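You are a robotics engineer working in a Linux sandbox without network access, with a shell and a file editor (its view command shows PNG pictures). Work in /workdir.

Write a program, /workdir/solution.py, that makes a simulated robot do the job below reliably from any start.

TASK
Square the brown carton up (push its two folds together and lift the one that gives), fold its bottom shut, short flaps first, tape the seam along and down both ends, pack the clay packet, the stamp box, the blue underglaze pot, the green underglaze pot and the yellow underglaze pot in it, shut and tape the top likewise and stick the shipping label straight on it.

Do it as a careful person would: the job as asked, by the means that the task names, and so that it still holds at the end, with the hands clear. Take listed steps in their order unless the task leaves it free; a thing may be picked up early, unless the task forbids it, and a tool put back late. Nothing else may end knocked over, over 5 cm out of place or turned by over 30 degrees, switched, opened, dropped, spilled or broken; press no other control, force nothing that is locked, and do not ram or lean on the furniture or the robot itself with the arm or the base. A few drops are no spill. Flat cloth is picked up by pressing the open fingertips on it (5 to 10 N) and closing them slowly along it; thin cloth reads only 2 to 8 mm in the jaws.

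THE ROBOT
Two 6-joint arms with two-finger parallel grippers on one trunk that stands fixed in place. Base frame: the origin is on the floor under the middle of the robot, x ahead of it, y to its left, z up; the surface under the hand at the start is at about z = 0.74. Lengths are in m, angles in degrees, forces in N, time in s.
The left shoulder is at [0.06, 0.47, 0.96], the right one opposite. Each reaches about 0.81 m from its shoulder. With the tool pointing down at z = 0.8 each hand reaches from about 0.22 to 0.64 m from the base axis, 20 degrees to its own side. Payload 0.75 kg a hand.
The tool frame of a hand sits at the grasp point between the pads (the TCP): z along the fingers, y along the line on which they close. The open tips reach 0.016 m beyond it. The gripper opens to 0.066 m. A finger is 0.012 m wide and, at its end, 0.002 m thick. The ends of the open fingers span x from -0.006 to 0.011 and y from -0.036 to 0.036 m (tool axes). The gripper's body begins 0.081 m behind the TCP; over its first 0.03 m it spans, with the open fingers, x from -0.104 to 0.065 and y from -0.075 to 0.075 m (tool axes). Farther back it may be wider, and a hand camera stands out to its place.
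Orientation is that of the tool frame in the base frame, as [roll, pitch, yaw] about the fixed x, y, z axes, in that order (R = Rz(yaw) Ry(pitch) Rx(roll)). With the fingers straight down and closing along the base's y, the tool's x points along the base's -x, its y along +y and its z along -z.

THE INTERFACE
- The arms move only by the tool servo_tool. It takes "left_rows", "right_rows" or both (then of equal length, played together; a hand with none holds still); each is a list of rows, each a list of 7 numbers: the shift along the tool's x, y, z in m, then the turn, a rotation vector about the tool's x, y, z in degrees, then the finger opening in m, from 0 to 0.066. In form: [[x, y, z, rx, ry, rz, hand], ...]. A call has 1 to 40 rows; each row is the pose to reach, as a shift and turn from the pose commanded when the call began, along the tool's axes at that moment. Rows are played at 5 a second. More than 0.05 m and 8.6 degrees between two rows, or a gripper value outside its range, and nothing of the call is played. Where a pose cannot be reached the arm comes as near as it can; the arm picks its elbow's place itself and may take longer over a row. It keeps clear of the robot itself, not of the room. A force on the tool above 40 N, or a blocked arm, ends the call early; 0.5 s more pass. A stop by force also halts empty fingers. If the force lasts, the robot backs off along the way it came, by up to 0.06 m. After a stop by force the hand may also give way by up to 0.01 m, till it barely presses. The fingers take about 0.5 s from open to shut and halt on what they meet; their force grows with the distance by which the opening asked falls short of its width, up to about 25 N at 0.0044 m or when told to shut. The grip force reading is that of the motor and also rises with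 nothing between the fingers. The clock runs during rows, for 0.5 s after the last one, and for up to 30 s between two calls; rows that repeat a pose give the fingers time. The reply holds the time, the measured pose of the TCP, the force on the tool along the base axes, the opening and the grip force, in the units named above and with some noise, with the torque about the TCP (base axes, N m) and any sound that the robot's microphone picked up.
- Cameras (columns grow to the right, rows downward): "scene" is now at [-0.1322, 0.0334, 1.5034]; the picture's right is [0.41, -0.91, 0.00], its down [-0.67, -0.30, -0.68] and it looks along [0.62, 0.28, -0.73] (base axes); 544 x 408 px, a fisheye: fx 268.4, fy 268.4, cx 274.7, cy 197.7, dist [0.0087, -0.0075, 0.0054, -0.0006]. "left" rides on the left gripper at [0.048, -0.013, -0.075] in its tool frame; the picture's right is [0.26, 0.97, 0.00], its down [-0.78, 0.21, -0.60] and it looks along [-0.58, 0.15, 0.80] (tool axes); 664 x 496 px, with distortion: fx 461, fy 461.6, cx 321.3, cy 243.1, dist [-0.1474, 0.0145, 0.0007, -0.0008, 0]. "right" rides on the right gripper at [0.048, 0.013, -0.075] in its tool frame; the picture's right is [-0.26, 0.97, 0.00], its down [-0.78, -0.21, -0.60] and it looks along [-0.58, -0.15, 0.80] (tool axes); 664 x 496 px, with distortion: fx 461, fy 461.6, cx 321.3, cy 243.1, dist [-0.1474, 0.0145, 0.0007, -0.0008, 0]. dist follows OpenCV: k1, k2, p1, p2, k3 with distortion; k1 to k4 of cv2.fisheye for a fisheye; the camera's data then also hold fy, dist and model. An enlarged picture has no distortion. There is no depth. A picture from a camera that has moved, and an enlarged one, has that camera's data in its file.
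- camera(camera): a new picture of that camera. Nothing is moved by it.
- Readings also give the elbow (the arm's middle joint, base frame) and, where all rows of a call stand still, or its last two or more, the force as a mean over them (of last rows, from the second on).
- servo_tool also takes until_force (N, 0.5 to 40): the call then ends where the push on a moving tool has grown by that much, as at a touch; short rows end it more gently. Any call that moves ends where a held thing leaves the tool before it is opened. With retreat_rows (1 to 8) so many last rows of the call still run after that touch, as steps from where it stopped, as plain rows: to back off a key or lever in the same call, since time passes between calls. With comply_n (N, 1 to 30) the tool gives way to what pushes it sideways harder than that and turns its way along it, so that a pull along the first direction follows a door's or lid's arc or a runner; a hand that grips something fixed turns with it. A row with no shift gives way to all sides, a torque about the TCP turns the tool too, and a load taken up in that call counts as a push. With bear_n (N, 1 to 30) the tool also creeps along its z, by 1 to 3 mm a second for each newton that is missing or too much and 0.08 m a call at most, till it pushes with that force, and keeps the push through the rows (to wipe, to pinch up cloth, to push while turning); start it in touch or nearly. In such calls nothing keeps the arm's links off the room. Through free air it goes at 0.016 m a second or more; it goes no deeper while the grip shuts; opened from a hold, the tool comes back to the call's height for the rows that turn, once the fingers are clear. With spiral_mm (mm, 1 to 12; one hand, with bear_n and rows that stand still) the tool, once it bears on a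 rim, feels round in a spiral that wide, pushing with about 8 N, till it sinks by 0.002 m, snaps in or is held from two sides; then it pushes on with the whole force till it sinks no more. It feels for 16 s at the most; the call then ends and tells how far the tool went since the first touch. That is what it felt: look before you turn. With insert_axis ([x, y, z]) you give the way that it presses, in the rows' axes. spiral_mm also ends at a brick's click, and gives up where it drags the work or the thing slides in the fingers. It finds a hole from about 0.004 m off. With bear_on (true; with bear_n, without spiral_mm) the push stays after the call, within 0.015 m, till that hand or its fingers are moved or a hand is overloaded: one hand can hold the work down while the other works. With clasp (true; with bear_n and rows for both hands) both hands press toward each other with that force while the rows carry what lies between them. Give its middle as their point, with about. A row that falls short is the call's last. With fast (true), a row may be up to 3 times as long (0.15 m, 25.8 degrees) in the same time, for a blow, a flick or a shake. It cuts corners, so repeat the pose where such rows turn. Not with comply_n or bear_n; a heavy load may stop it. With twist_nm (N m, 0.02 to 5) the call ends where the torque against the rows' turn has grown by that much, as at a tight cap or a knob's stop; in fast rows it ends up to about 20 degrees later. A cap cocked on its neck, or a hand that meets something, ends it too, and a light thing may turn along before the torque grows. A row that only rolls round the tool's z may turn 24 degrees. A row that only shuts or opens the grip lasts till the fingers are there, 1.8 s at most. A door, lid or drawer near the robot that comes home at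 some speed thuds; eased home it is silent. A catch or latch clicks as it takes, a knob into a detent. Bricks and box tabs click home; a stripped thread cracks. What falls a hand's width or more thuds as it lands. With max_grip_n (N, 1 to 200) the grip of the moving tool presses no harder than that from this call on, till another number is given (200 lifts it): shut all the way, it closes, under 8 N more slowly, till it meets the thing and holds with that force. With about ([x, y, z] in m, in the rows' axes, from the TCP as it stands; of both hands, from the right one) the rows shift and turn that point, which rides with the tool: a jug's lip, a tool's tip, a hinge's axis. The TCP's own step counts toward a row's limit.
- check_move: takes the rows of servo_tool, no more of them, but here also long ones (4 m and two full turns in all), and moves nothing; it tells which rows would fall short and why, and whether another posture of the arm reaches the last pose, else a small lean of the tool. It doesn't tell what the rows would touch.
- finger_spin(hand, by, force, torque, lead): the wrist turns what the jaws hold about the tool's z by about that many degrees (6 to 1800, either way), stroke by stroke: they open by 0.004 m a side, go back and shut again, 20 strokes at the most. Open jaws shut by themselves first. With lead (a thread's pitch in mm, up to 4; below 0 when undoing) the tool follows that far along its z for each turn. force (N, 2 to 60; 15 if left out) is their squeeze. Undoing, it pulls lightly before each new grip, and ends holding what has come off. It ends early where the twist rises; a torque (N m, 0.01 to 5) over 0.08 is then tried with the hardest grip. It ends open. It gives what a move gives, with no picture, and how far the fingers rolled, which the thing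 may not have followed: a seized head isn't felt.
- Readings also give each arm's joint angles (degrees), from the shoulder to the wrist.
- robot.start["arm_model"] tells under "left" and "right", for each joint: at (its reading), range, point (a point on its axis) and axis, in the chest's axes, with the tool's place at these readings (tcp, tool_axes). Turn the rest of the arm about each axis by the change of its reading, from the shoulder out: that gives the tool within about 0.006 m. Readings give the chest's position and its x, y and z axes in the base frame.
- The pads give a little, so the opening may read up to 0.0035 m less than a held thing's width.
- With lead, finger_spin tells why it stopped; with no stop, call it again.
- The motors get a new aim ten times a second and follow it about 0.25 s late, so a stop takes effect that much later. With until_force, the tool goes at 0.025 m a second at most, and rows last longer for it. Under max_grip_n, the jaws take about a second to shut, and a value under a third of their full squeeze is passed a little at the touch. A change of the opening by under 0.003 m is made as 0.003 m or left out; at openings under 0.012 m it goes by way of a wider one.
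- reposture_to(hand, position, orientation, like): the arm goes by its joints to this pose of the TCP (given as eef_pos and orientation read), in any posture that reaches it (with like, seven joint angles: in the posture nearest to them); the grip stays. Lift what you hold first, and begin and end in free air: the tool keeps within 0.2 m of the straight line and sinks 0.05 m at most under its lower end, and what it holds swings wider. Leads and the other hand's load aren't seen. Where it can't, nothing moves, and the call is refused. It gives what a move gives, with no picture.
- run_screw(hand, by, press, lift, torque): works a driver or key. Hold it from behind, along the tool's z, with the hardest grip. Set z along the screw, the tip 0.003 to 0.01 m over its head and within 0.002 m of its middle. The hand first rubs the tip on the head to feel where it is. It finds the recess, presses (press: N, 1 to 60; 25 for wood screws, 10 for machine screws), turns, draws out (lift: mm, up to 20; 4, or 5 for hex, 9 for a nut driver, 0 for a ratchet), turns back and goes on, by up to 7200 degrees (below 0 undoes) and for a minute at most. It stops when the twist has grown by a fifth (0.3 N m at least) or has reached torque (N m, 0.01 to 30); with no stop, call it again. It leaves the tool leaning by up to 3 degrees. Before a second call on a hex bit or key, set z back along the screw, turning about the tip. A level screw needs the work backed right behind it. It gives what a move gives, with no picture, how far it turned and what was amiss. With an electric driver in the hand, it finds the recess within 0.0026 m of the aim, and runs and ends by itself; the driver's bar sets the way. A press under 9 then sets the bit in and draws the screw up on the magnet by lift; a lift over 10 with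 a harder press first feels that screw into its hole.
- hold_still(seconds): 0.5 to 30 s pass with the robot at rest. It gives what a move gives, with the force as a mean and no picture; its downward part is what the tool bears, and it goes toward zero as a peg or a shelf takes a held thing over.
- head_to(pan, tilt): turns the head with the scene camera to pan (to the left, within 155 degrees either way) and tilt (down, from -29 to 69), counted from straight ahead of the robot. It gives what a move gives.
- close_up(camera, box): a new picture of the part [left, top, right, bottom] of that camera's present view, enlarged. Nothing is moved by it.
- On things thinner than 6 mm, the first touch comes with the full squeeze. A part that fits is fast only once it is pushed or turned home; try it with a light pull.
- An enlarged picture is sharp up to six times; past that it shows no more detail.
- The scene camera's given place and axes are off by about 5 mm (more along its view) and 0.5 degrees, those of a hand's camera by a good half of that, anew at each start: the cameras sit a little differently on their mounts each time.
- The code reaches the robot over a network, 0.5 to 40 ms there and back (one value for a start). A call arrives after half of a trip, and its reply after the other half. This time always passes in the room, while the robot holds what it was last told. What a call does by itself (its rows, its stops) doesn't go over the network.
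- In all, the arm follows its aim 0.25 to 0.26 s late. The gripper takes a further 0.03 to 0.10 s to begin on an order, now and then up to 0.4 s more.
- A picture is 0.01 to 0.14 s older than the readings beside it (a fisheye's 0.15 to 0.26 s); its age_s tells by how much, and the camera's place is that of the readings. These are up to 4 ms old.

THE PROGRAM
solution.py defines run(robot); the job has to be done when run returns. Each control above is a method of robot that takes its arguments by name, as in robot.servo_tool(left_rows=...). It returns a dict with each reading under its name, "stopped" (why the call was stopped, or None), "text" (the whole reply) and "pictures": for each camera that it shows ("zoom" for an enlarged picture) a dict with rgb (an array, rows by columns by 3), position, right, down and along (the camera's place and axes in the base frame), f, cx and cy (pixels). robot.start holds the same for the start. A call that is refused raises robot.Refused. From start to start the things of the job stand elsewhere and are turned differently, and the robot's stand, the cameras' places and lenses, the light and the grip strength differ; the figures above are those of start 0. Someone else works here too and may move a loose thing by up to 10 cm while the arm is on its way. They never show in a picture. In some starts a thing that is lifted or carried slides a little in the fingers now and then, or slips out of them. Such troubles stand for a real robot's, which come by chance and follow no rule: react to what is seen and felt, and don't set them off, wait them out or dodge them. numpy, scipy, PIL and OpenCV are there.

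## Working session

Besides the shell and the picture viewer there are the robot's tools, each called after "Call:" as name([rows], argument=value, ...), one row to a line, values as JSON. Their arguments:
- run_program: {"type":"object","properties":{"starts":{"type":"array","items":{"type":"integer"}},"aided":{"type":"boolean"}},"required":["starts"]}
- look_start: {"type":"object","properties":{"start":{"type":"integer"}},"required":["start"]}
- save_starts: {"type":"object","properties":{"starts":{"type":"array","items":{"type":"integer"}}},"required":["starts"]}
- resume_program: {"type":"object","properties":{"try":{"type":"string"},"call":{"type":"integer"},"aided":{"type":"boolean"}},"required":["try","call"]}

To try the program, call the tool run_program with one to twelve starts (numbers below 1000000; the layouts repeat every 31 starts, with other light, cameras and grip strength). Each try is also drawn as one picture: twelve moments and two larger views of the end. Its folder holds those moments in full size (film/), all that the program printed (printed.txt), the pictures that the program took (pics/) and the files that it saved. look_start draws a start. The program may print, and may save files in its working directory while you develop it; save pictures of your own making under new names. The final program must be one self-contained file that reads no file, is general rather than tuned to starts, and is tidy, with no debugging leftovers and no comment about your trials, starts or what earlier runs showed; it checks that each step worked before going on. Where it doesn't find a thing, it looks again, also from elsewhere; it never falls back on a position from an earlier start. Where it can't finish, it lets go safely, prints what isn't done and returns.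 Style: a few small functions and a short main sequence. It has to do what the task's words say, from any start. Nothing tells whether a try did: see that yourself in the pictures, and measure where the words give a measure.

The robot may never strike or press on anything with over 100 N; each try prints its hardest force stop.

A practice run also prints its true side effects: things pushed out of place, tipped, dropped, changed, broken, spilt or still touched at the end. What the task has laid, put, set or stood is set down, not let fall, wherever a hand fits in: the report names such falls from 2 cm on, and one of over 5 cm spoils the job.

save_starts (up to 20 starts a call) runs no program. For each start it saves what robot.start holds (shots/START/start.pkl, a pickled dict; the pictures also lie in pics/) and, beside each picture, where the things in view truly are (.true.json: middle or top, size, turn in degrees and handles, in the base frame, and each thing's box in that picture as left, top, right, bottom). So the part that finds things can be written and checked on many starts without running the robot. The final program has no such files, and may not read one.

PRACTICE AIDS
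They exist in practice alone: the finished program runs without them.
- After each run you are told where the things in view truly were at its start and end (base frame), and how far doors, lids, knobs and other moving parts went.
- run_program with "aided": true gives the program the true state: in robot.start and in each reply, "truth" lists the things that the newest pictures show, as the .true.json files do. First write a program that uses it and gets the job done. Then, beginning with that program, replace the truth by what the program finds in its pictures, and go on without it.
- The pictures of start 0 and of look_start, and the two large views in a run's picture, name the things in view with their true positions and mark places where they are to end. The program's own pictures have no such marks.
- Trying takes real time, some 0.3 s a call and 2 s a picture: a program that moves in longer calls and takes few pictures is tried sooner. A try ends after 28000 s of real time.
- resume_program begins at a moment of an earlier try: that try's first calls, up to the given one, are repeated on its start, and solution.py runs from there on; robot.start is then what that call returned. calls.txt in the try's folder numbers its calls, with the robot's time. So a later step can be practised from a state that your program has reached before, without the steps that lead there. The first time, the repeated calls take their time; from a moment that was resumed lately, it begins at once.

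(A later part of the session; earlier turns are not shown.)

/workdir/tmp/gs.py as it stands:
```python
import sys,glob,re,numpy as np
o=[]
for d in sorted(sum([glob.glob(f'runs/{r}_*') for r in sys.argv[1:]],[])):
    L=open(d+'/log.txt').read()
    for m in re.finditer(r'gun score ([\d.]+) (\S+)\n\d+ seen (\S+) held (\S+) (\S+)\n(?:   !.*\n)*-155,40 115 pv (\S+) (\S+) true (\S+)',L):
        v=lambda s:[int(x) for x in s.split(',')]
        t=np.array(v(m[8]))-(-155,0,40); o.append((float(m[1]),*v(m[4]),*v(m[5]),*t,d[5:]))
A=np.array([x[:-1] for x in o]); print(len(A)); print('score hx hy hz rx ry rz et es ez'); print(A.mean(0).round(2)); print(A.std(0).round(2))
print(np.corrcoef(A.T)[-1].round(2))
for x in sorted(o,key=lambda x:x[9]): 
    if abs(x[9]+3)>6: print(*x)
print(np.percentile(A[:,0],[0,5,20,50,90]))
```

```bash
cd /workdir && ls dev runs | tail -80 && wc -l dev/p?_*.py && python3 dev/s.py 132 | sed 's/#[a-z0-9]*:[0-9]* //g'
```

```text
112_start12
112_start2
112_start20
112_start21
112_start22
112_start5
113_start21
114_start20
115_start21
116_start20
117_start5
118_start5
119_start21
120_start21
121_start2
122_start0
122_start1
122_start10
122_start12
122_start16
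122_start3
122_start4
122_start7
123_start12
124_start16
125_start1
125_start11
125_start12
125_start16
125_start3
125_start6
125_start8
125_start9
126_start16
126_start3
126_start6
126_start8
127_start1
127_start11
127_start13
127_start16
127_start6
127_start8
128_start14
128_start15
128_start17
128_start18
128_start19
128_start23
128_start24
128_start8
129_start8
130_start0
130_start2
130_start25
130_start26
130_start27
130_start28
130_start29
130_start30
131_start29
131_start34
131_start35
131_start36
131_start37
131_start38
131_start40
131_start41
131_start43
131_start51
131_start52
131_start53
132_start27
132_start36
132_start53
132_start74
132_start75
132_start78
132_start85
132_start86
   393 dev/p0_base.py
   559 dev/p1_sight.py
    60 dev/p1_true.py
   182 dev/p2_flat.py
   118 dev/p2_moves.py
   200 dev/p3_flaps.py
   270 dev/p4_tape.py
   235 dev/p5_items.py
    99 dev/p6_label.py
    42 dev/p7_main.py
  2158 total
132_start27 c32/34 c33/34 f f t36 o98 t92 bbb b bb g [True] b w21,21,20,20 b (-0.001) bbbb !325 lift>gets_through l the held thing left the to; bbbbb bb b bb g [True] b w20,20,20,20 bb stuck -5,29 0.8 0.84; 
132_start36 c32/33 c34/34 f f t38 o98 t92 bbb b bb g [True] b w18,7,1,0 b g [True] b w16,9,2,3 b (0.006) bb g [True] b w17,17,17,16 b (0.006) bbbb bbbbb bb b bb g [True] b w16,17,16,16 bb stuck -2,26 0.0 0.84; 
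132_start53 c34/35 c35/35 f f t35 o91 t92 bbb b bb g [True] b w17,16,16,16 b (-0.001) bbbb bbbbbbb bb b bb g !462 fly>gets_through r the held thing left the to; g again the roller has caught; [False] bbb g [False] bb !605 fly>gets_through r the force on the tool pass; BLOCKED 605; bb !612 fly>gets_through l the force on the tool pass; BLOCKED 612; bb !619 fly>gets_through l the force on the tool pass; BLOCKED 619; b FAILURE the arms keep meeting something [main, 2302, persist, 2145]; 
132_start74 c34/35 c35/35 f f f t36 o97 t91 bbb b bb g [True] b w20,18,18,17 b (0.0) bbbb bbbbb bb b bb g [True] b w17,18,17,17 bb stuck 1,29 -0.4 0.75; 
132_start75 c34/35 c35/35 f f t35 o95 t91 bbb b bb g [True] b w21,21,20,20 b (0.003) bbbb bbbbb bb b bb g [True] b w19,19,19,18 bb stuck -1,25 -0.4 0.84; 
132_start78 c33/33 c34/34 f f t38 o96 t92 bbb b bb g [True] b w17,16,16,15 b (-0.0) bbbb !322 lift>gets_through l the held thing left the to; bbbbb bb b bb g [True] b w17,16,16,16 bb stuck -1,27 0.8 0.78; 
132_start85 c33/33 c34/35 f f t34 o97 t92 bbb b bb g [True] b w22,21,20,20 b (0.005) bbbb bbbbb bb b bb g [True] b w19,19,19,19 bb stuck -3,26 0.0 0.76; 
132_start86 c35/35 c30/34 !93 lift>gets_through l the force on the tool chan; off L p490,121,791 e0,0,0 r0,0,0 f5,-4,4 w66 |; f f t38 o95 t92 bbb b bb g [True] b w17,17,17,16 b (-0.004) bbbb bbbbb bb b bb g [True] b w17,3,2,2 b g [True] b w17,17,17,17 bb stuck -4,30 0.4 0.81; 
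```

```bash
cd /workdir && cat dev/p4_tape.py dev/p7_main.py
```

```text
# ---------------------------------------------------------------- the tape gun

NOSE, GUN_MIDDLE = vec(0.195, 0, -0.029), vec(0.058, 0.01, 0)
PIVOT = 36
# By how much the roller gives way for each newton, as the handle twists in the jaws.
GIVE = 0.0023
ROLLER_RADIUS = 0.012
GUN_GRIP = Way(vec(0, 0, -0.002), frame(sloped(X, 90 - PIVOT), x=X))


def with_gun(point, place, axes, grip=0, push=None, held=GUN_GRIP):
    """The waypoint that brings that point of the gun to place."""
    return Way(place + axes @ (held.p - point), axes @ held.R, grip, push)


def on_its_nose(grip_point, yaw, tilt, grip=0, push=None):
    """The gun tipped up from where it lies. Up to PIVOT it turns between the fingers of the upright hand."""
    way = with_gun(NOSE, grip_point + rot(Z, yaw) @ NOSE, rot(Z, yaw) @ rot(Y, tilt), grip, push)
    return way._replace(R=rot(Z, yaw) @ rot(Y, max(tilt, PIVOT)) @ GUN_GRIP.R)


def tipping_place(arm, gun):
    """Where, drawn back and turned as little as can be, the wrist can tip the gun up."""
    for change, back in sorted(product(range(-20, 21), np.arange(0, 0.17, 0.02)), key=lambda pair: abs(pair[0]) + 150 * pair[1]):
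        place = Place(gun.p - heading(gun.yaw) * back, gun.yaw + change)
        ways = [on_its_nose(gun.p, place.yaw, 0), on_its_nose(*place[:2], 0), on_its_nose(*place[:2], PIVOT), raised(place)]
        joints = [arm.solve(*way[:2]) for way in ways]
        if all(q is not None and q[2] > 32 and q[4] > 0 and abs(q[5]) < 170 and abs(q[5] - joints[0][5]) < 90 for q in joints):
            return place
    raise Failure('the tape gun is out of reach')


def raised(place):
    way = on_its_nose(*place[:2], 50)
    return way._replace(p=way.p + Z * 0.08 - heading(place.yaw) * 0.03, push=ZERO)


def gun_aloft(box):
    return with_gun(GUN_GRIP.p, vec(0.4, -0.4, 1.14), rot(Z, azimuth(box.t) + 90) @ rot(Y, 55))


def try_gun(bot, gun, place):
    """Take the handle lightly, tip the gun up on its nose, grip it hard and lift it."""
    right, way = bot.right, on_its_nose(gun.p, place.yaw, 0, 0.056)
    bot.swing({right: right.touch(way.p + Z * 0.12, way.R, 0.056)})
    bot.fly({right: way._replace(p=way.p + Z * 0.055)})
    if not (bot.gets_through({right: way}, 0.05, until_force=20) and bot.gets_through({right: [Way(grip=0)] * 7}, max_grip_n=12) and 0.018 < right.width < 0.031):
        return False
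    bot.move({right: [on_its_nose(*place[:2], tilt, 0, Z * 2.5) for tilt in (1, 12, 24, PIVOT)]}, 0.06)
    bot.move({right: [Way()] * 4}, max_grip_n=200)
    right.hold(4.5, *(GUN_GRIP.R.T @ (point - GUN_GRIP.p) for point in (GUN_MIDDLE, ROLLER)))
    with suppress(Dropped):
        bot.fly({right: raised(place)}, 0.1)
    return right.width > 0.015


def take_gun(bot, bench):
    right = bot.right
    for _ in range(5):
        gun = bench.gun
        place = tipping_place(right, gun)
        log('   gun', mm(gun.p), round(gun.yaw), mm(place.p - gun.p), round(place.yaw - gun.yaw))
        if try_gun(bot, gun, place):
            return bot.swing({right: gun_aloft(bench.box)})
        let_go(bot, right, 0.056, TABLE + 0.16)
        bot.rest(right)
        bench.see_gun()
    raise Failure('the tape gun cannot be picked up')


def stand_gun_on_nose(bot, place):
    """A gun that has swung down between the fingers meets the table early; it is tipped back there and brought again."""
    right = bot.right
    for _ in range(3):
        bot.swing({right: raised(place)})
        if bot.gets_through({right: on_its_nose(*place[:2], PIVOT, 0, -Z * 2)}, 0.06, until_force=18):
            return
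        height = right.p[2] - TABLE
        bot.move({right: [Way(right.p - (heading(place.yaw) * sin(a) + Z * (1 - cos(a))) * height * 0.8, right.R, 0, -Z * 3) for a in (15, 30, 45, 55)]}, 0.06)
        bot.move({right: Way(right.goal.p + Z * 0.06, push=ZERO)})


def put_gun_back(bot, bench, home):
    right, place = bot.right, tipping_place(bot.right, home)
    bot.fly({right: gun_aloft(bench.box)})
    stand_gun_on_nose(bot, place)
    right.hold(0, ZERO, ZERO)
    bot.move({right: [on_its_nose(*place[:2], tilt, 0, -Z * 2) for tilt in (PIVOT, PIVOT, PIVOT, 24, 12, 0, 0)]
              + [on_its_nose(home.p, place.yaw, 0, 0, ZERO)]}, 0.06, max_grip_n=12)
    bot.move({right: [Way(grip=0.05)] * 3}, max_grip_n=200)
    bot.fly({right: right.touch(right.goal.p + Z * 0.12, right.goal.R)})
    bot.rest(right)
    bench.see_gun()
    log('   back', mm(bench.gun.p - home.p), round(bench.gun.yaw - home.yaw))


class Roller:
    """Steers the gun's roller in the carton's axes: along the seam, across it and up."""

    def __init__(self, bot, box):
        self.bot, self.arm, self.top = bot, bot.right, box.top
        self.axes = np.column_stack([box.t, box.s, Z])
        self.held, self.miss, self.aim, self.aside = GUN_GRIP, ZERO, ZERO, 0.0
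        self.swivel(-7)

    def way(self, along, up, pitch, ahead=0, down=0):
        """The handle is raised by pitch from the way that the gun rolls. Where the arm's reach needs it, the gun leans or is less pitched."""
        t, s, _ = self.axes.T
        self.aim, push = self.top + self.axes @ (along, self.aside, up), t * ahead - Z * down
        for ease in np.linspace(0, 1, 60):
            angle = np.interp(ease, (0.2, 1), (pitch, 80))
            axes = frame(-s, x=-t * cos(angle) - Z * sin(angle)) @ rot(Y, np.interp(pitch, (30, 45, 60, 110), (12, 9, 3, 0)) + min(6, 30 * ease))
            soft = axes @ unit(np.cross(Z, ROLLER))
            way = with_gun(ROLLER, self.aim - self.axes @ self.miss + soft * (soft @ push) * GIVE, axes, 0, push, self.held)
            if norm(way.p - way.R @ Z * HAND - self.arm.shoulder) < 0.592:
                break
        return way

    def go(self, *poses, speed=0.045):
        """What is heard on the way: tape that comes off the roll rips, and snaps where it parts."""
        self.bot.heard = []
        for pose in poses:
            if not self.bot.gets_through({self.arm: [self.way(*pose)]}, speed):
                raise Astray('the tape gun is stuck')
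            rep(self.bot, Box(self.top, *self.axes.T[:2]), mm(pose[:2]) + ' ' + ii(pose[2:]))
        return self.bot.heard

    def hangs(self, held):
        self.held, self.arm.lever = held, held.R.T @ (ROLLER - held.p)

    def swivel(self, degrees):
        """Take the gun to have turned between the fingers."""
        self.hangs(self.held._replace(R=rot(Y, degrees) @ self.held.R))

    def gun_axes(self):
        return self.arm.R @ self.held.R.T

    def hangs_well(self):
        """Bring the gun over the far edge, and measure how it hangs from the hand."""
        arm = self.arm
        self.bot.fly({arm: self.way(-0.11, 0.05, 110)}, 0.1)
        axes = self.gun_axes()
        origin = arm.p - axes @ self.held.p
        seen = find_held_gun(self.bot.zoom(origin + axes @ X * 0.11, 0.135), origin, axes, self.held.p)
        if seen:
            origin, axes = seen
            self.hangs(Way(axes.T @ (arm.p - origin), axes.T @ arm.R))
            log(self.bot.n, 'seen', mm((origin + axes @ ROLLER - self.top) @ self.axes), 'held', mm(self.held.p - GUN_GRIP.p), ii(rotvec(GUN_GRIP.R @ self.held.R.T)))
        return bool(seen)

    def seen_off(self, finder, up=0.0):
        """How far the roller is seen to be from its aim; zero where it is hidden."""
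        shift = finder(self.bot.zoom(self.aim, 0.13), self.aim + Z * up, self.gun_axes())
        log(self.bot.n, 'seen', shift is not None and mm((self.aim + shift - self.top) @ self.axes), 'miss', mm(self.miss))
        return ZERO if shift is None else shift @ self.axes

    def sunk(self):
        """How much lower than expected the roller has found the carton."""
        arm = self.arm
        return (arm.goal.p - arm.p + (arm.goal.R - arm.R) @ arm.lever)[2]

    def land(self):
        """Hop over the far edge and bear on the top; farther in, if the roller goes down beside the carton."""
        sounds = []
        for along in (-0.094, -0.086, -0.078):
            sounds += self.go((-0.12, 0.036, 116), (along, 0.028, 108))
            ahead, across, _ = self.seen_off(roller_shift, -0.009)
            self.swivel(-0.9 * np.degrees(across / ROLLER[0]))
            sounds += self.go(*[(along + np.clip(-ahead - 0.008, 0, 0.014), *pose) for pose in ((0.026, 107), (ROLLER_RADIUS, 103, 1, 9))])
            log('   sunk', round(self.sunk(), 4))
            if self.sunk() < 0.009:
                return sounds
            self.miss = self.miss + Z * 0.3 * self.sunk()
        raise Astray('the roller misses the top')

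    def follow(self, along, pitch, share=0.0):
        """Roll on along the top. The height felt, the way off the seam and that share of the lag are made up for."""
        sounds = self.go((along, ROLLER_RADIUS, pitch, 1, 9))
        off = self.seen_off(roller_shift) + Z * self.sunk()
        if off[2] > 0.015 or off[0] < -0.035:
            raise Astray('the roller has caught')
        self.miss = self.miss + off * (share, 0, 0.7)
        self.swivel(-0.7 * np.degrees(off[1] / ROLLER[0]))
        return sounds


def roll_up_far_end(roller):
    roller.bot.fly({roller.arm: roller.way(-0.11, 0.05, 110)}, 0.05)
    roller.go((-0.155, 0.04, 115), (-0.15, -0.042, 134), speed=0.1)
    roller.go((-0.126, -0.042, 134), (-0.125, -0.032, 134, 9))
    return roller.go((-0.125, 0.008, 130, 8))


def roll_along_seam(roller, left):
    """The left hand lets go of the flaps once the tape holds them, and then presses the carton to the table."""
    bot, top, (t, s, _) = roller.bot, roller.top, roller.axes.T
    slant, spot = frame(sloped(rot(Z, -54) @ -t, 48), x=-Z), top - t * 0.03 + s * 0.03
    sounds = roller.go((-0.125, 0.014, 124, 1)) + roller.land()
    sounds += roller.follow(-0.075, 99) + roller.follow(-0.05, 93) + roller.follow(-0.015, 84)
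    bot.fly({left: [Way(push=ZERO), Way(left.goal.p + Z * 0.03 + t * 0.02), Way(left.goal.p + Z * 0.05 + t * 0.06 + s * 0.12),
                    left.touch(top + s * 0.16 + Z * 0.05, slant, 0)]})
    roller.aside = 0.003
    sounds += roller.follow(0.02, 76, 0.5) + roller.follow(0.055, 68, 0.9)
    sounds += roller.go((0.1, ROLLER_RADIUS, 61, 1, 8), (0.104, 0.014, 60, 0, 1), (0.11, 0.024, 50), (0.112, 0.022, 30))
    roller.miss = roller.miss + np.clip(roller.seen_off(hub_shift), (-0.03, 0, 0), (0.005, 0, 0))
    roller.aside = 0.009
    bot.fly({left: left.touch(spot + Z * 0.04, slant)})
    bot.move({left: [left.touch(spot + Z * 0.003, slant, 0, -Z * 7), Way(push=t * 2.5 - Z * 11)]}, 0.04)
    return sounds


def roll_down_near_end(roller):
    """What is heard till the roller has run down the wall. The blade then parts the tape."""
    sounds = roller.go((0.109, 0.02, 29), (0.109, ROLLER_RADIUS, 28, 0, 4), (0.124, ROLLER_RADIUS, 26, 0, 4),
                       (0.132, -0.01, 17), (0.128, -0.012, 14), (0.126, -0.015, 14, -6), (0.126, -0.035, 19, -6))
    roller.go((0.126, -0.05, 23, -6), (0.126, -0.047, 45, -6), (0.126, -0.047, 60, -4))
    roller.go((0.17, -0.04, 60), (0.17, 0.07, 75), speed=0.1)
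    return sounds


def roll_tape(roller):
    """One strip from end to end. True if it was heard to come off the roll from the start, and in one piece."""
    bot, (left, right) = roller.bot, roller.bot.arms
    try:
        start = roll_up_far_end(roller)
        if 'rip' not in start:
            raise Astray('the tape has not taken hold')
        whole = 'snap' not in start + roll_along_seam(roller, left) + roll_down_near_end(roller)
    except Astray as astray:
        log('   again', astray)
        drawn = right.p - roller.gun_axes() @ X * 0.04
        bot.move({right: [Way(right.p, right.R, 0, ZERO), Way(drawn), right.touch(drawn + Z * 0.08, right.R)]}, 0.06)
        whole = False
    drawn = left.goal.p - left.goal.R @ Z * 0.025
    bot.fly({left: [Way(push=ZERO), Way(drawn), Way(grip=0.05), Way(drawn + Z * 0.07 + Y * 0.12)]}, 0.1)
    log('   strip', whole)
    return whole


def tape(bot, bench):
    """One stroke of the gun over the flaps that the left hand holds shut. True if it went well."""
    box = bench.box._replace(top=bench.box.top + Z * BOARD)
    if norm(bench.gun.p - bench.see_gun().p) > 0.025:
        bench.gun_home = bench.gun
    for _ in range(3):
        try:
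            take_gun(bot, bench)
            roller = Roller(bot, box)
            if roller.hangs_well():
                return roll_tape(roller)
        except Dropped:
            let_go(bot, bot.right, OPEN, BOTTOM_UP + 0.15)
            raise Blocked('the tape gun slips out of the hand') from None
        finally:
            if bot.right.weight:
                put_gun_back(bot, bench, bench.gun_home)
    raise Failure('the tape gun does not stay in the hand')


def seal(bot, bench):
    """Shut the long flaps and tape them, till a whole strip holds them."""
    for strips in range(1, 5):
        slide_to(bot, bench, bench.station(bench.box.top[2]))
        shut_long_flaps(bot, bench)
        whole, box = tape(bot, bench), bench.see_box(90, 90)
        if (whole or strips > 2) and min(box.flaps[::2]) > 78 and tape_shows(bot.zoom(box.top, 0.16), box):
            return
    raise Failure('the tape does not hold')


# ---------------------------------------------------------------- the job

STEPS = (('check the arms by their cameras', true_up),
         ('make room on the table', clear_the_table),
         ('square the carton up', open_carton),
         ('stand it bottom up', stand_up),
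         ('spread the long bottom flaps', spread_bottom),
         ('fold the short bottom flaps', shut_short_flaps),
         ('shut and tape the bottom', seal),
         ('turn the carton over', turn_over),
         ('bend the top flaps out', flare),
         ('pack the goods', pack_all),
         ('raise the top flaps', bring_back),
         ('fold the short top flaps', shut_short_flaps),
         ('shut and tape the top', seal),
         ('stick the label on', stick_label))


def persist(bot, bench, step):
    """Do a step. Where an arm meets something, back off, look at the carton and begin the step anew."""
    for _ in range(3):
        with suppress(Blocked):
            return step(bot, bench)
        log('BLOCKED', bot.n)
        bot.back_off(*bot.arms)
        bench.see_carton()
    raise Failure('the arms keep meeting something')


def run(robot):
    bot, to_do = Robot(robot), list(STEPS)
    try:
        bench = Bench(bot)
        for _, step in STEPS:
            persist(bot, bench, step)
            del to_do[0]
    except Exception as trouble:
        print(f'Stopped: {trouble}. Not done: {"; ".join(name for name, _ in to_do)}.')
        with suppress(Failure, robot.Refused):
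            bot.back_off(*bot.arms)
```

```bash
cd /workdir && grep -n "" runs/132_start53/log.txt | sed -n '/gun/,$p' | tail -120 | cut -c1-230; ls runs/132_start53
```

```text
232:-120,36 116 pv 14 -1 true -125,1,17 be 114 ln -1 f -6,8,-2 l:113,0,-57 bt=85 ft=81
233:-94,28 108 pv 14 0 true -111,2,18 be 106 ln 0 f -8,5,0 l:113,0,-57 bt=86 ft=81
234:   patch score 0.68
235:487 seen -113,1,28 miss 0,0,0
236:-83,26 107 pv 14 0 true -111,2,18 be 104 ln 0 f -8,6,0 l:113,0,-57 bt=86 ft=81
237:-83,12 103,1,9 pv 14 -2 true -123,-12,-12 be 97 ln -2 f -4,0,-2 l:113,0,-57 bt=85 ft=81
238:   sunk 0.0101
239:-120,36 116 pv 14 -1 true -129,-2,18 be 113 ln -2 f 5,-7,-6 l:113,0,-57 bt=85 ft=80
240:-86,28 108 pv 14 -1 true -112,-1,13 be 105 ln -1 f -9,5,0 l:113,0,-57 ft=80
241:   patch score 0.66
242:492 seen -113,-3,28 miss 0,0,3
243:-72,26 107 pv 14 -1 true -111,0,12 be 102 ln 0 f -10,6,1 l:113,0,-57 ft=81
244:-72,12 103,1,9 pv 13 -4 true -125,-12,-14 be 94 ln -3 f -5,0,-3 l:113,0,-57 bt=84 ft=80
245:   sunk 0.0074
246:   ! 495 persist>seal>tape>roll_tape>roll_along_seam>follow>go>gets_through heard: rip
247:-75,12 99,1,9 pv 14 -5 true -124,-15,-29 be 90 ln -3 f -9,6,-4 l:113,0,-57 bt=84 ft=80
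248:   patch score 0.28
249:496 seen False miss 0,0,3
250:   again the roller has caught
251:   ! 497 persist>seal>tape>roll_tape>gets_through heard: snap
252:   strip False
253:   back 8,-11,0 -9
254:   score 0.106 92,88,55,89
255:510 box 381,-112,851 139 skew 1 err 1,0 0,-2 92,88,55,89 bt=53 rt=89
256:7,6 -23,-4 l:108,-35,-54 r:-113,-4,-54 L17,56,-7 e-18,-15,1 R-4,-65,58 e4,3,1 bt=53 fb=90 ft=40 lb=90 lt=94 lw=88 rt=89
257:4,5 -19,-4 l:108,-35,-54 r:-113,-4,-54 L16,60,-9 e-15,-13,0 R-4,-42,45 e3,1,-3 bt=53 fb=90 ft=40 lb=90 lt=94 lw=88 rt=89
258:6,0 -26,0 l:108,-35,-54 r:-113,-3,-54 L21,46,48 e-22,-14,-10 R-3,-30,9 e0,-1,5 bb=90 bt=90 fb=90 ft=40 lt=94 lw=88 rt=90
259:3,1 -8,0 l:108,-35,-54 r:-113,-3,-54 L15,42,44 e-6,-3,-6 R-3,-30,9 e0,-1,5 bb=90 bt=90 fb=90 ft=40 lt=94 lw=88 rt=90
260:1,1 3,0 l:107,-35,-54 r:-113,-3,-54 L9,38,31 e8,5,-2 R-3,-30,9 e0,-1,5 bb=90 bt=90 fb=90 ft=45 lt=94 lw=87 rt=90
261: l:108,-34,-54 r:-113,-3,-54 L7,33,12 e11,4,8 R-3,-30,9 e0,-2,5 bb=90 bt=90 fb=90 ft=90 lt=94 lw=88 rt=91
262:   score 0.092 40,87,88,89
263:529 box 372,-127,851 148 skew 1 err 1,0 0,-2 40,87,88,89 bb=90 bt=90 fb=90 ft=40 lt=94 rt=91
264:   score 0.095 91,94,91,92
265:536 box 372,-128,851 148 skew 1 err 1,0 0,-1 91,94,91,92 bb=90 bt=90 fb=90 ft=90 lb=90 lt=94 rt=95
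266:   gun 425,-499,769 -16 0,0,0 -1
267:   gun score 0.66 -15,-1,-5
268:547 seen -100,-15,43 held -9,1,-26 -4,13,-3
269:-155,40 115 pv 12 0 true -163,2,27 be 112 ln 0 f 7,-7,-7 l:112,1,-57
270:-150,-42 134 pv 12 0 true -154,2,-57 be 131 ln 3 f 10,-8,-3 l:112,1,-57
271:-126,-42 134 pv 13 0 true -127,4,-65 be 132 ln -1 f -10,7,-7 l:112,1,-57
272:   ! 552 persist>seal>tape>roll_tape>roll_up_far_end>go>gets_through heard: rip, snap, rip, snap, rip
273:-125,-32 134,9 pv 13 -7 true -124,8,-60 be 126 ln -2 f -17,8,-5 l:112,1,-57
274:   ! 553 persist>seal>tape>roll_tape>roll_up_far_end>go>gets_through heard: snap, rip, rip
275:-125,8 130,8 pv 13 -7 true -123,12,-17 be 122 ln -1 f -15,7,-4 l:112,1,-57
276:-125,14 124,1 pv 13 -4 true -132,6,-16 be 118 ln -2 f -7,8,-4 l:112,1,-57
277:-120,36 116 pv 12 -2 true -133,2,11 be 111 ln -1 f -7,6,-4 l:112,1,-57
278:-94,28 108 pv 12 -1 true -109,4,12 be 104 ln 0 f -6,6,-2 l:112,1,-57
279:   patch score 0.39
280:557 seen -107,-2,28 miss 0,0,0
281:-89,26 107 pv 12 -1 true -105,5,12 be 103 ln 0 f -6,6,-1 l:112,1,-57
282:   ! 559 persist>seal>tape>roll_tape>roll_along_seam>land>go>gets_through heard: rip
283:-89,12 103,1,9 pv 9 3 true -105,1,11 be 101 ln -2 f -5,4,10 l:112,1,-57
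284:   sunk -0.0085
285:-75,12 99,1,9 pv 10 1 true -105,1,11 be 95 ln 0 f -7,2,11 l:112,1,-57
286:   patch score 0.52
287:561 seen -106,-1,12 miss 0,0,0
288:   ! 562 persist>seal>tape>roll_tape>roll_along_seam>follow>go>gets_through heard: rip
289:-50,12 93,1,9 pv 9 1 true -62,-2,12 be 90 ln -2 f -3,4,7 l:112,1,-57
290:   patch score 0.56
291:563 seen -64,-3,12 miss 0,0,-6
292:   ! 564 persist>seal>tape>roll_tape>roll_along_seam>follow>go>gets_through heard: rip
293:-15,12 84,1,9 pv 9 1 true -20,-2,11 be 82 ln -2 f -3,4,6 l:112,1,-57
294:   patch score 0.64
295:565 seen -21,-3,12 miss 0,0,-6
296:   ! 567 persist>seal>tape>roll_tape>roll_along_seam>follow>go>gets_through heard: rip
297:20,12 76,1,9 pv 9 1 true 18,3,12 be 74 ln -1 f -1,4,6 l:112,1,-57
298:   patch score 0.63
299:568 seen 17,2,12 miss 0,0,-5
300:   ! 569 persist>seal>tape>roll_tape>roll_along_seam>follow>go>gets_through heard: rip, rip
301:55,12 68,1,9 pv 8 -1 true 47,1,11 be 64 ln -2 f -2,-2,5 l:112,1,-57
302:   patch score 0.56
303:570 seen 47,-1,12 miss -2,0,-3
304:   ! 571 persist>seal>tape>roll_tape>roll_along_seam>go>gets_through heard: rip, rip
305:100,12 61,1,8 pv 6 -1 true 100,5,11 be 56 ln -1 f -3,-3,5 l:112,1,-57
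306:104,14 60,0,1 pv 6 0 true 102,3,11 be 57 ln -1 f -2,-3,-4 l:112,1,-57
307:110,24 50 pv 6 0 true 109,4,25 be 47 ln 2 f -1,0,-1 l:112,1,-57
308:112,22 30 pv 6 1 true 114,1,23 be 28 ln 7 f -1,-1,-2 l:112,1,-57
309:   patch score 0.44
310:575 seen 124,9,22 miss -9,0,-1
311:109,20 29 pv 6 1 true 105,10,24 be 26 ln 7 f 1,0,-2
312:109,12 28,0,4 pv 6 0 true 108,9,12 be 25 ln 7 f -3,-4,2
313:124,12 26,0,4 pv 6 1 true 127,8,-1 be 25 ln 7 f -3,-3,-2
314:132,-10 17 pv 6 1 true 128,11,-4 be 14 ln 7 f -4,-3,-2
315:128,-12 14 pv 6 1 true 128,10,-4 be 11 ln 7 f -2,-3,-2
316:   ! 583 persist>seal>tape>roll_tape>roll_down_near_end>go>gets_through heard: rip
317:126,-15 14,-6 pv 0 5 true 127,-8,-17 be 14 ln 2 f 10,2,-6
318:126,-35 19,-6 pv -1 7 true 127,-13,-39 be 20 ln 0 f 10,3,-7
319:   ! 585 persist>seal>tape>roll_tape>roll_down_near_end>go>gets_through heard: rip
320:126,-50 23,-6 pv -4 8 true 127,-21,-56 be 25 ln -2 f 9,3,-7
321:   ! 586 persist>seal>tape>roll_tape>roll_down_near_end>go>gets_through heard: snap
322:126,-47 45,-6 pv -5 11 true 132,-29,-56 be 50 ln -7 f 9,4,-7
323:126,-47 60,-4 pv -6 11 true 145,-29,-48 be 66 ln -14 f 5,-1,-6
324:170,-40 60 pv 8 4 true 170,17,-43 be 59 ln 1 f -3,-3,-5
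325:170,70 75 pv 9 4 true 171,16,61 be 74 ln 0 f 2,1,-7
326:   strip False
327:   back 1,-10,0 -10
328:   score 0.116 94,96,83,93
329:602 box 372,-128,851 148 skew 0 err 0,0 0,-2 94,96,83,93 bt=90 rt=91
330:   score 0.111 94,90,82,93
331:603 box 371,-128,851 148 skew 0 err 0,0 0,-3 94,90,82,93 bt=90 rt=91
332:   ! 605 persist>seal>slide_to>take_by_corners>fly>gets_through stopped in row 3 (right hand): the force on the tool passed its limit at 55 N (the readings are from after the stop); the commanded pose is now the measured one
333:605 L p296,54,865 e0,0,0 r0,0,0 f2,-2,-5 w66 q49,33,131,155,71,22 | R p456,-312,895 e0,0,0 r0,0,0 f0,0,0 w66 q-4,43,96,70,100,49 |
334:BLOCKED 605
335:   score 0.117 94,96,83,94
336:609 box 371,-128,851 148 skew 0 err 0,0 0,-2 94,96,83,94 bt=90 rt=91
337:   score 0.115 94,89,82,95
338:610 box 371,-128,851 148 skew 0 err 0,1 0,-3 94,89,82,95 bt=90 rt=91
339:   ! 612 persist>seal>slide_to>take_by_corners>fly>gets_through stopped in row 2 (left hand): the force on the tool passed its limit at 55 N (the readings are from after the stop); the commanded pose is now the measured one
340:612 L p304,38,844 e0,0,0 r0,0,0 f0,2,5 w66 q51,40,126,157,73,20 | R p447,-298,845 e0,0,0 r0,0,0 f1,0,1 w66 q-3,49,97,71,96,46 |
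341:BLOCKED 612
342:   score 0.121 93,94,82,95
343:616 box 371,-128,851 148 skew 0 err 0,0 0,-2 93,94,82,95 bt=90 rt=91
344:   score 0.114 94,89,83,93
345:617 box 371,-128,851 148 skew 0 err 0,1 0,-3 94,89,83,93 bt=90 rt=91
346:   ! 619 persist>seal>slide_to>take_by_corners>fly>gets_through stopped in row 2 (left hand): the force on the tool passed its limit at 48 N (the readings are from after the stop); the commanded pose is now the measured one
347:619 L p302,36,844 e0,0,0 r0,0,0 f-1,0,0 w66 q51,39,126,157,73,20 | R p448,-298,845 e0,0,0 r0,0,0 f0,0,4 w66 q-3,49,96,71,97,46 |
348:BLOCKED 619
349:   score 0.121 94,96,83,95
350:623 box 371,-128,851 148 skew 0 err 0,0 0,-2 94,96,83,95 bt=90 rt=91
351:FAILURE the arms keep meeting something [('main', 2302), ('persist', 2145)]
calls.txt
film
film.png
log.txt
pics
printed.txt
solution.py
state.pkl
truth.pkl
```

```bash
cd /workdir && grep -n "" runs/132_start53/log.txt | sed -n '195,232p' | cut -c1-200; cat dev/p2_moves.py; python3 tmp/gs.py 132
```

```text
195:400 box 369,51,851 87 skew 3 err 4,0 0,0 -68,-53,-8,-50 bb=90 bt=-9 fb=90 ft=-72 rb=90 rt=-50
196:   in L p374,71,806 e0,0,-2 r0,0,0 f-1,-1,2 w39 q51,42,76,2,64,54 |
197:   down L p374,70,787 e1,0,1 r0,0,0 f-1,-1,8 w39 q51,44,76,2,62,54 |
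198:## back 407
199:   score 0.164 -68,-51,-8,-50
200:410 box 368,48,851 87 skew 3 err 4,1 0,0 -68,-51,-8,-50 lt=-48 rt=-48
201:   score 0.126 -63,-21,-8,-14
202:419 box 388,-95,851 135 skew 2 err 2,0 0,0 -63,-21,-8,-14 bt=-9 rt=-16
203:## short2 419
204:   T bw=93 fb=90 lb=90 lt=156 lw=87 rb=90 rt=147 rw=87 ('438,-38,797', -45.0, 90) ('384,-93,748', -45.0, None)
205:   score 0.188 -62,95,-8,94
206:428 box 385,-98,851 137 skew 2 err 2,0 0,0 -62,95,-8,94 bt=-9 rt=94
207:## long2 428
208:7,6 -19,0 l:107,-19,-53 L16,65,19 e-14,-14,0 R-3,-69,56 e-2,1,-1 bb=90 bt=21 fb=90 ft=-3 lb=90 lt=94 lw=87 rt=94
209:4,6 -15,0 l:106,-14,-53 L15,69,19 e-10,-11,0 R-2,-47,46 e-3,-1,-2 bb=90 bt=42 fb=90 ft=-2 lb=90 lt=94 lw=87 rt=94
210:6,0 -16,0 l:106,-14,-54 r:-117,-12,-54 L17,57,48 e-11,-9,-9 R-2,-29,9 e-1,0,5 bb=90 bt=90 ft=14 lb=90 lt=94 lw=87 rt=93
211:3,1 -2,0 l:106,-14,-54 r:-117,-12,-54 L13,48,46 e1,0,-4 R-2,-29,9 e-1,0,5 bb=90 bt=90 ft=27 lb=90 lt=94 lw=87 rt=93
212:3,1 5,0 l:106,-14,-54 r:-117,-12,-54 L9,40,34 e10,5,0 R-2,-29,9 e-1,0,5 bb=90 bt=90 ft=49 lb=90 lt=94 lw=87 rt=93
213: l:106,-14,-54 r:-117,-12,-54 L8,34,12 e11,4,8 R-3,-29,9 e-1,0,4 bb=90 bt=90 fb=90 ft=90 lt=94 lw=87 rt=93
214:   score 0.086 39,90,90,87
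215:447 box 381,-111,851 139 skew 0 err 0,0 -1,-2 39,90,90,87 bb=90 bt=90 fb=90 ft=39 lb=90 lt=94 rt=93
216:   score 0.124 90,93,91,95
217:454 box 382,-111,851 139 skew 1 err 1,0 -1,-2 90,93,91,95 bb=90 bt=90 fb=90 ft=90 lb=90 lt=94 rt=98
218:   gun 423,-497,769 -16 0,0,0 -1
219:   ! 462 persist>seal>tape>take_gun>try_gun>fly>gets_through stopped in row 4 (right hand): the held thing left the tool; the commanded pose is now the measured one
220:462 R p481,-514,946 e0,0,0 r0,0,0 f2,0,0 w0 q-7,20,86,0,84,-169 |
221:   gun 429,-531,769 -25 0,0,0 0
222:   gun score 0.68 -3,10,-9
223:477 seen -104,0,39 held -11,1,-20 -2,15,-1
224:-155,40 115 pv 14 1 true -161,0,30 be 114 ln -1 f 5,-6,-6 l:112,0,-57 bt=85 ft=81
225:-150,-42 134 pv 15 1 true -152,2,-52 be 133 ln -1 f 8,-7,-3 l:112,0,-57 bt=85 ft=81
226:-126,-42 134 pv 15 1 true -125,0,-59 be 134 ln -1 f -9,8,-6 l:112,0,-57 bt=85 ft=81
227:   ! 482 persist>seal>tape>roll_tape>roll_up_far_end>go>gets_through heard: rip
228:-125,-32 134,9 pv 15 -6 true -123,3,-52 be 128 ln -1 f -14,7,-5 l:113,0,-57 bt=85 ft=81
229:   ! 483 persist>seal>tape>roll_tape>roll_up_far_end>go>gets_through heard: rip
230:-125,8 130,8 pv 15 -6 true -124,4,-15 be 124 ln -1 f -7,1,-8 l:113,0,-57 bt=85 ft=81
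231:-125,14 124,1 pv 15 -1 true -123,3,-5 be 122 ln -1 f -6,7,-4 l:113,0,-57 bt=85 ft=81
232:-120,36 116 pv 14 -1 true -125,1,17 be 114 ln -1 f -6,8,-2 l:113,0,-57 bt=85 ft=81


# ---------------------------------------------------------------- moving the upright carton

# The clasp: its turn from the seam, and how far the fingertips are from the carton's middle and below its top.
SLANT, CLASP_REACH, CLASP_DEPTH = 34.7, 0.107, 0.066


def along_short_flaps(bot, box, angle, radius, opening, lift=0):
    """Each hand along a short flap that leans outward by angle, the flap between its jaws."""
    ways = {}
    for arm in bot.arms:
        along = Z * cos(angle) + np.cross(Z, box.s) * arm.sign * sin(angle)
        R = frame(-along, x=-box.s)
        ways[arm] = arm.touch(box.top - Z * 0.004 + box.t * arm.sign * LENGTH / 2 + along * radius + R @ Z * TIP, R, opening, Z * lift)
    return ways


def only(arms, ways):
    return {arm: ways[arm] for arm in arms}


def pinch_short_flaps(bot, arms, box, angle):
    bot.swing(only(arms, along_short_flaps(bot, box, angle, 0.14, OPEN)))
    bot.fly(only(arms, along_short_flaps(bot, box, angle, 0.055, OPEN)), 0.1)
    bot.move({arm: [Way(grip=grip) for grip in (0.045, 0.03, 0.02, 0.012, 0, 0, 0)] for arm in arms})


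def bend_short_flaps(bot, box, start, end):
    bot.move(together([along_short_flaps(bot, box, angle, 0.055, 0) for angle in np.linspace(start, end, 6)]), 0.06)


def carry(bot, box, goal, angle, lift=0.5):
    """Move the carton, and shear it, by its pinched short flaps."""
    turns = [wrap(azimuth(b) - azimuth(a)) for a, b in zip(box[1:3], goal[1:3])]
    path = [Box(box.top + (goal.top - box.top) * k + Z * 0.003, rot(Z, turns[0] * k) @ box.t, rot(Z, turns[1] * k) @ box.s) for k in np.linspace(0, 1, 7)]
    bot.move(together([along_short_flaps(bot, at, angle, 0.055, 0, lift) for at in path] + [along_short_flaps(bot, goal, angle, 0.055, 0)]), 0.06)


def let_go_of_short_flaps(bot, arms, box, angle):
    bot.move(only(arms, together([along_short_flaps(bot, box, angle, radius, opening)
                                  for radius, opening in ((0.055, 0.02), (0.055, 0.04), (0.055, 0.06), (0.14, 0.06))])), 0.1)


def skew(box):
    """By how much the short walls are turned from square."""
    return wrap(azimuth(box.s) - azimuth(box.t) + 90)


def near_to(box, goal, slack=1):
    return max(norm(box.top - goal.top) / 0.02, abs(wrap(azimuth(box.t) - azimuth(goal.t))) / 4, abs(skew(box)) / 6.5) < slack


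def bring_to(bot, bench, goal, long, short=0):
    """Stand the open carton at goal."""
    for _ in range(4):
        if near_to(bench.see_box(long, short), goal):
            return
        pinch_short_flaps(bot, bot.arms, bench.box, -short)
        carry(bot, bench.box, goal, -short, 0.5 if bench.goods else 2)
        let_go_of_short_flaps(bot, bot.arms, goal, -short)
        bench.box = goal._replace(flaps=bench.box.flaps)
    raise Failure('the carton cannot be moved into place')


def clasp(bot, centre, direction, roll, force=0, gap=0.0, tilt=6):
    """The open jaws astride two opposite corners; at roll 0 the cameras are up, at -180 down."""
    ways, facing = {}, heading(min(direction, 105))
    for arm in bot.arms:
        out, back = heading(direction) * arm.sign, facing * arm.sign
        R = rot(np.cross(back, Z), tilt) @ rot(facing, roll) @ frame(-back, x=Z)
        ways[arm] = at_tip(centre + out * CLASP_REACH + back * gap, R, OPEN, -out * force, across=-0.01)
    return ways


def take_by_corners(bot, bench, force):
    for aside in (0, 4, -4, 7):
        box = bench.see_box(bench.box.flaps[::2], 90)
        centre, direction = box.top - Z * CLASP_DEPTH, azimuth(box.t) - SLANT + aside
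        bot.swing(clasp(bot, centre + Z * 0.09, direction, 12, 0, 0.075))
        bot.fly(clasp(bot, centre + Z * 0.035, direction, 12, 0, 0.045))
        bot.move(together([clasp(bot, centre, direction, 12, 0, 0.015), clasp(bot, centre, direction, 12, force)]), 0.04)
        log('   clasp', round(norm(bot.left.tip() - bot.right.tip()) - 2 * CLASP_REACH, 3), *bot.arms); bot.angles()
        if norm(bot.left.tip() - bot.right.tip()) < 2 * CLASP_REACH + 0.018:
            return centre, direction
        unclasp(bot, centre, direction, 12)
    raise Failure('the carton cannot be clasped')


def unclasp(bot, centre, direction, roll):
    bot.fly(together([clasp(bot, centre + Z * up, direction, roll, 0, gap, tilt) for up, gap, tilt in ((0, 0, 6), (0.005, 0.02, 6), (0.035, 0.05, 8), (0.12, 0.075, 30))]), 0.1)


def slide_to(bot, bench, goal):
    """Put the half-shut carton back by its corners if it has strayed from goal."""
    for _ in range(3):
        if near_to(bench.box, goal, 2):
            return
        start, first = take_by_corners(bot, bench, 3)
        end, last = goal.top - Z * CLASP_DEPTH, azimuth(goal.t) - SLANT
        bot.move(together([clasp(bot, start + (end - start) * k, first + (last - first) * k, 12, 3) for k in np.linspace(0, 1, 5)]), 0.05)
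        unclasp(bot, end, last, 12)
        bench.box = goal._replace(flaps=bench.box.flaps)
        bench.see_box(bench.box.flaps[::2], 92)
    raise Failure('the carton cannot be slid into place')


def turn_over(bot, bench):
    """Clasp the carton by two corners, lift it, roll it over and set it on its bottom."""
    centre, direction = take_by_corners(bot, bench, 8)
    air = vec(max(0.35, bench.near + 0.04), -0.04, 0.99)
    end = level(air, TABLE + CLASP_DEPTH + 0.008)
    bot.move(together([clasp(bot, *pose, 15) for pose in ((centre, direction, 12), (centre + Z * 0.04, direction, 12), (air, 100, 12), (air, 100, -78), (air, 100, -168), (end + Z * 0.03, 100, -168))]))
    log('   turned', *bot.arms); bot.angles()
    bot.move(clasp(bot, end, 100, -168, 15), 0.04)
    log('   set', *bot.arms); bot.angles()
    unclasp(bot, end, 100, -168)
    bench.box = box_at(level(air, TOP_UP), 70)
20
score hx hy hz rx ry rz et es ez
[ 0.68 -6.9   0.4  -8.65 -1.75  6.6  -0.75 -2.95  7.05 -2.15]
[0.01 6.22 0.86 7.91 0.99 5.31 0.83 2.85 5.97 4.94]
[ 0.23  0.46 -0.61  0.78  0.7  -0.53  0.79  0.76  0.58  1.  ]
0.66 -9 1 -26 -4 13 -3 -8 2 -13 132_start53
0.68 -11 1 -20 -2 15 -1 -6 0 -10 132_start53
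0.7 -9 0 0 0 2 0 2 8 4 132_start75
0.66 1 0 1 -1 5 0 0 6 5 132_start36
0.7 -3 -2 -8 0 0 0 -1 21 5 132_start74
[0.65   0.6595 0.67   0.68   0.691 ]
```

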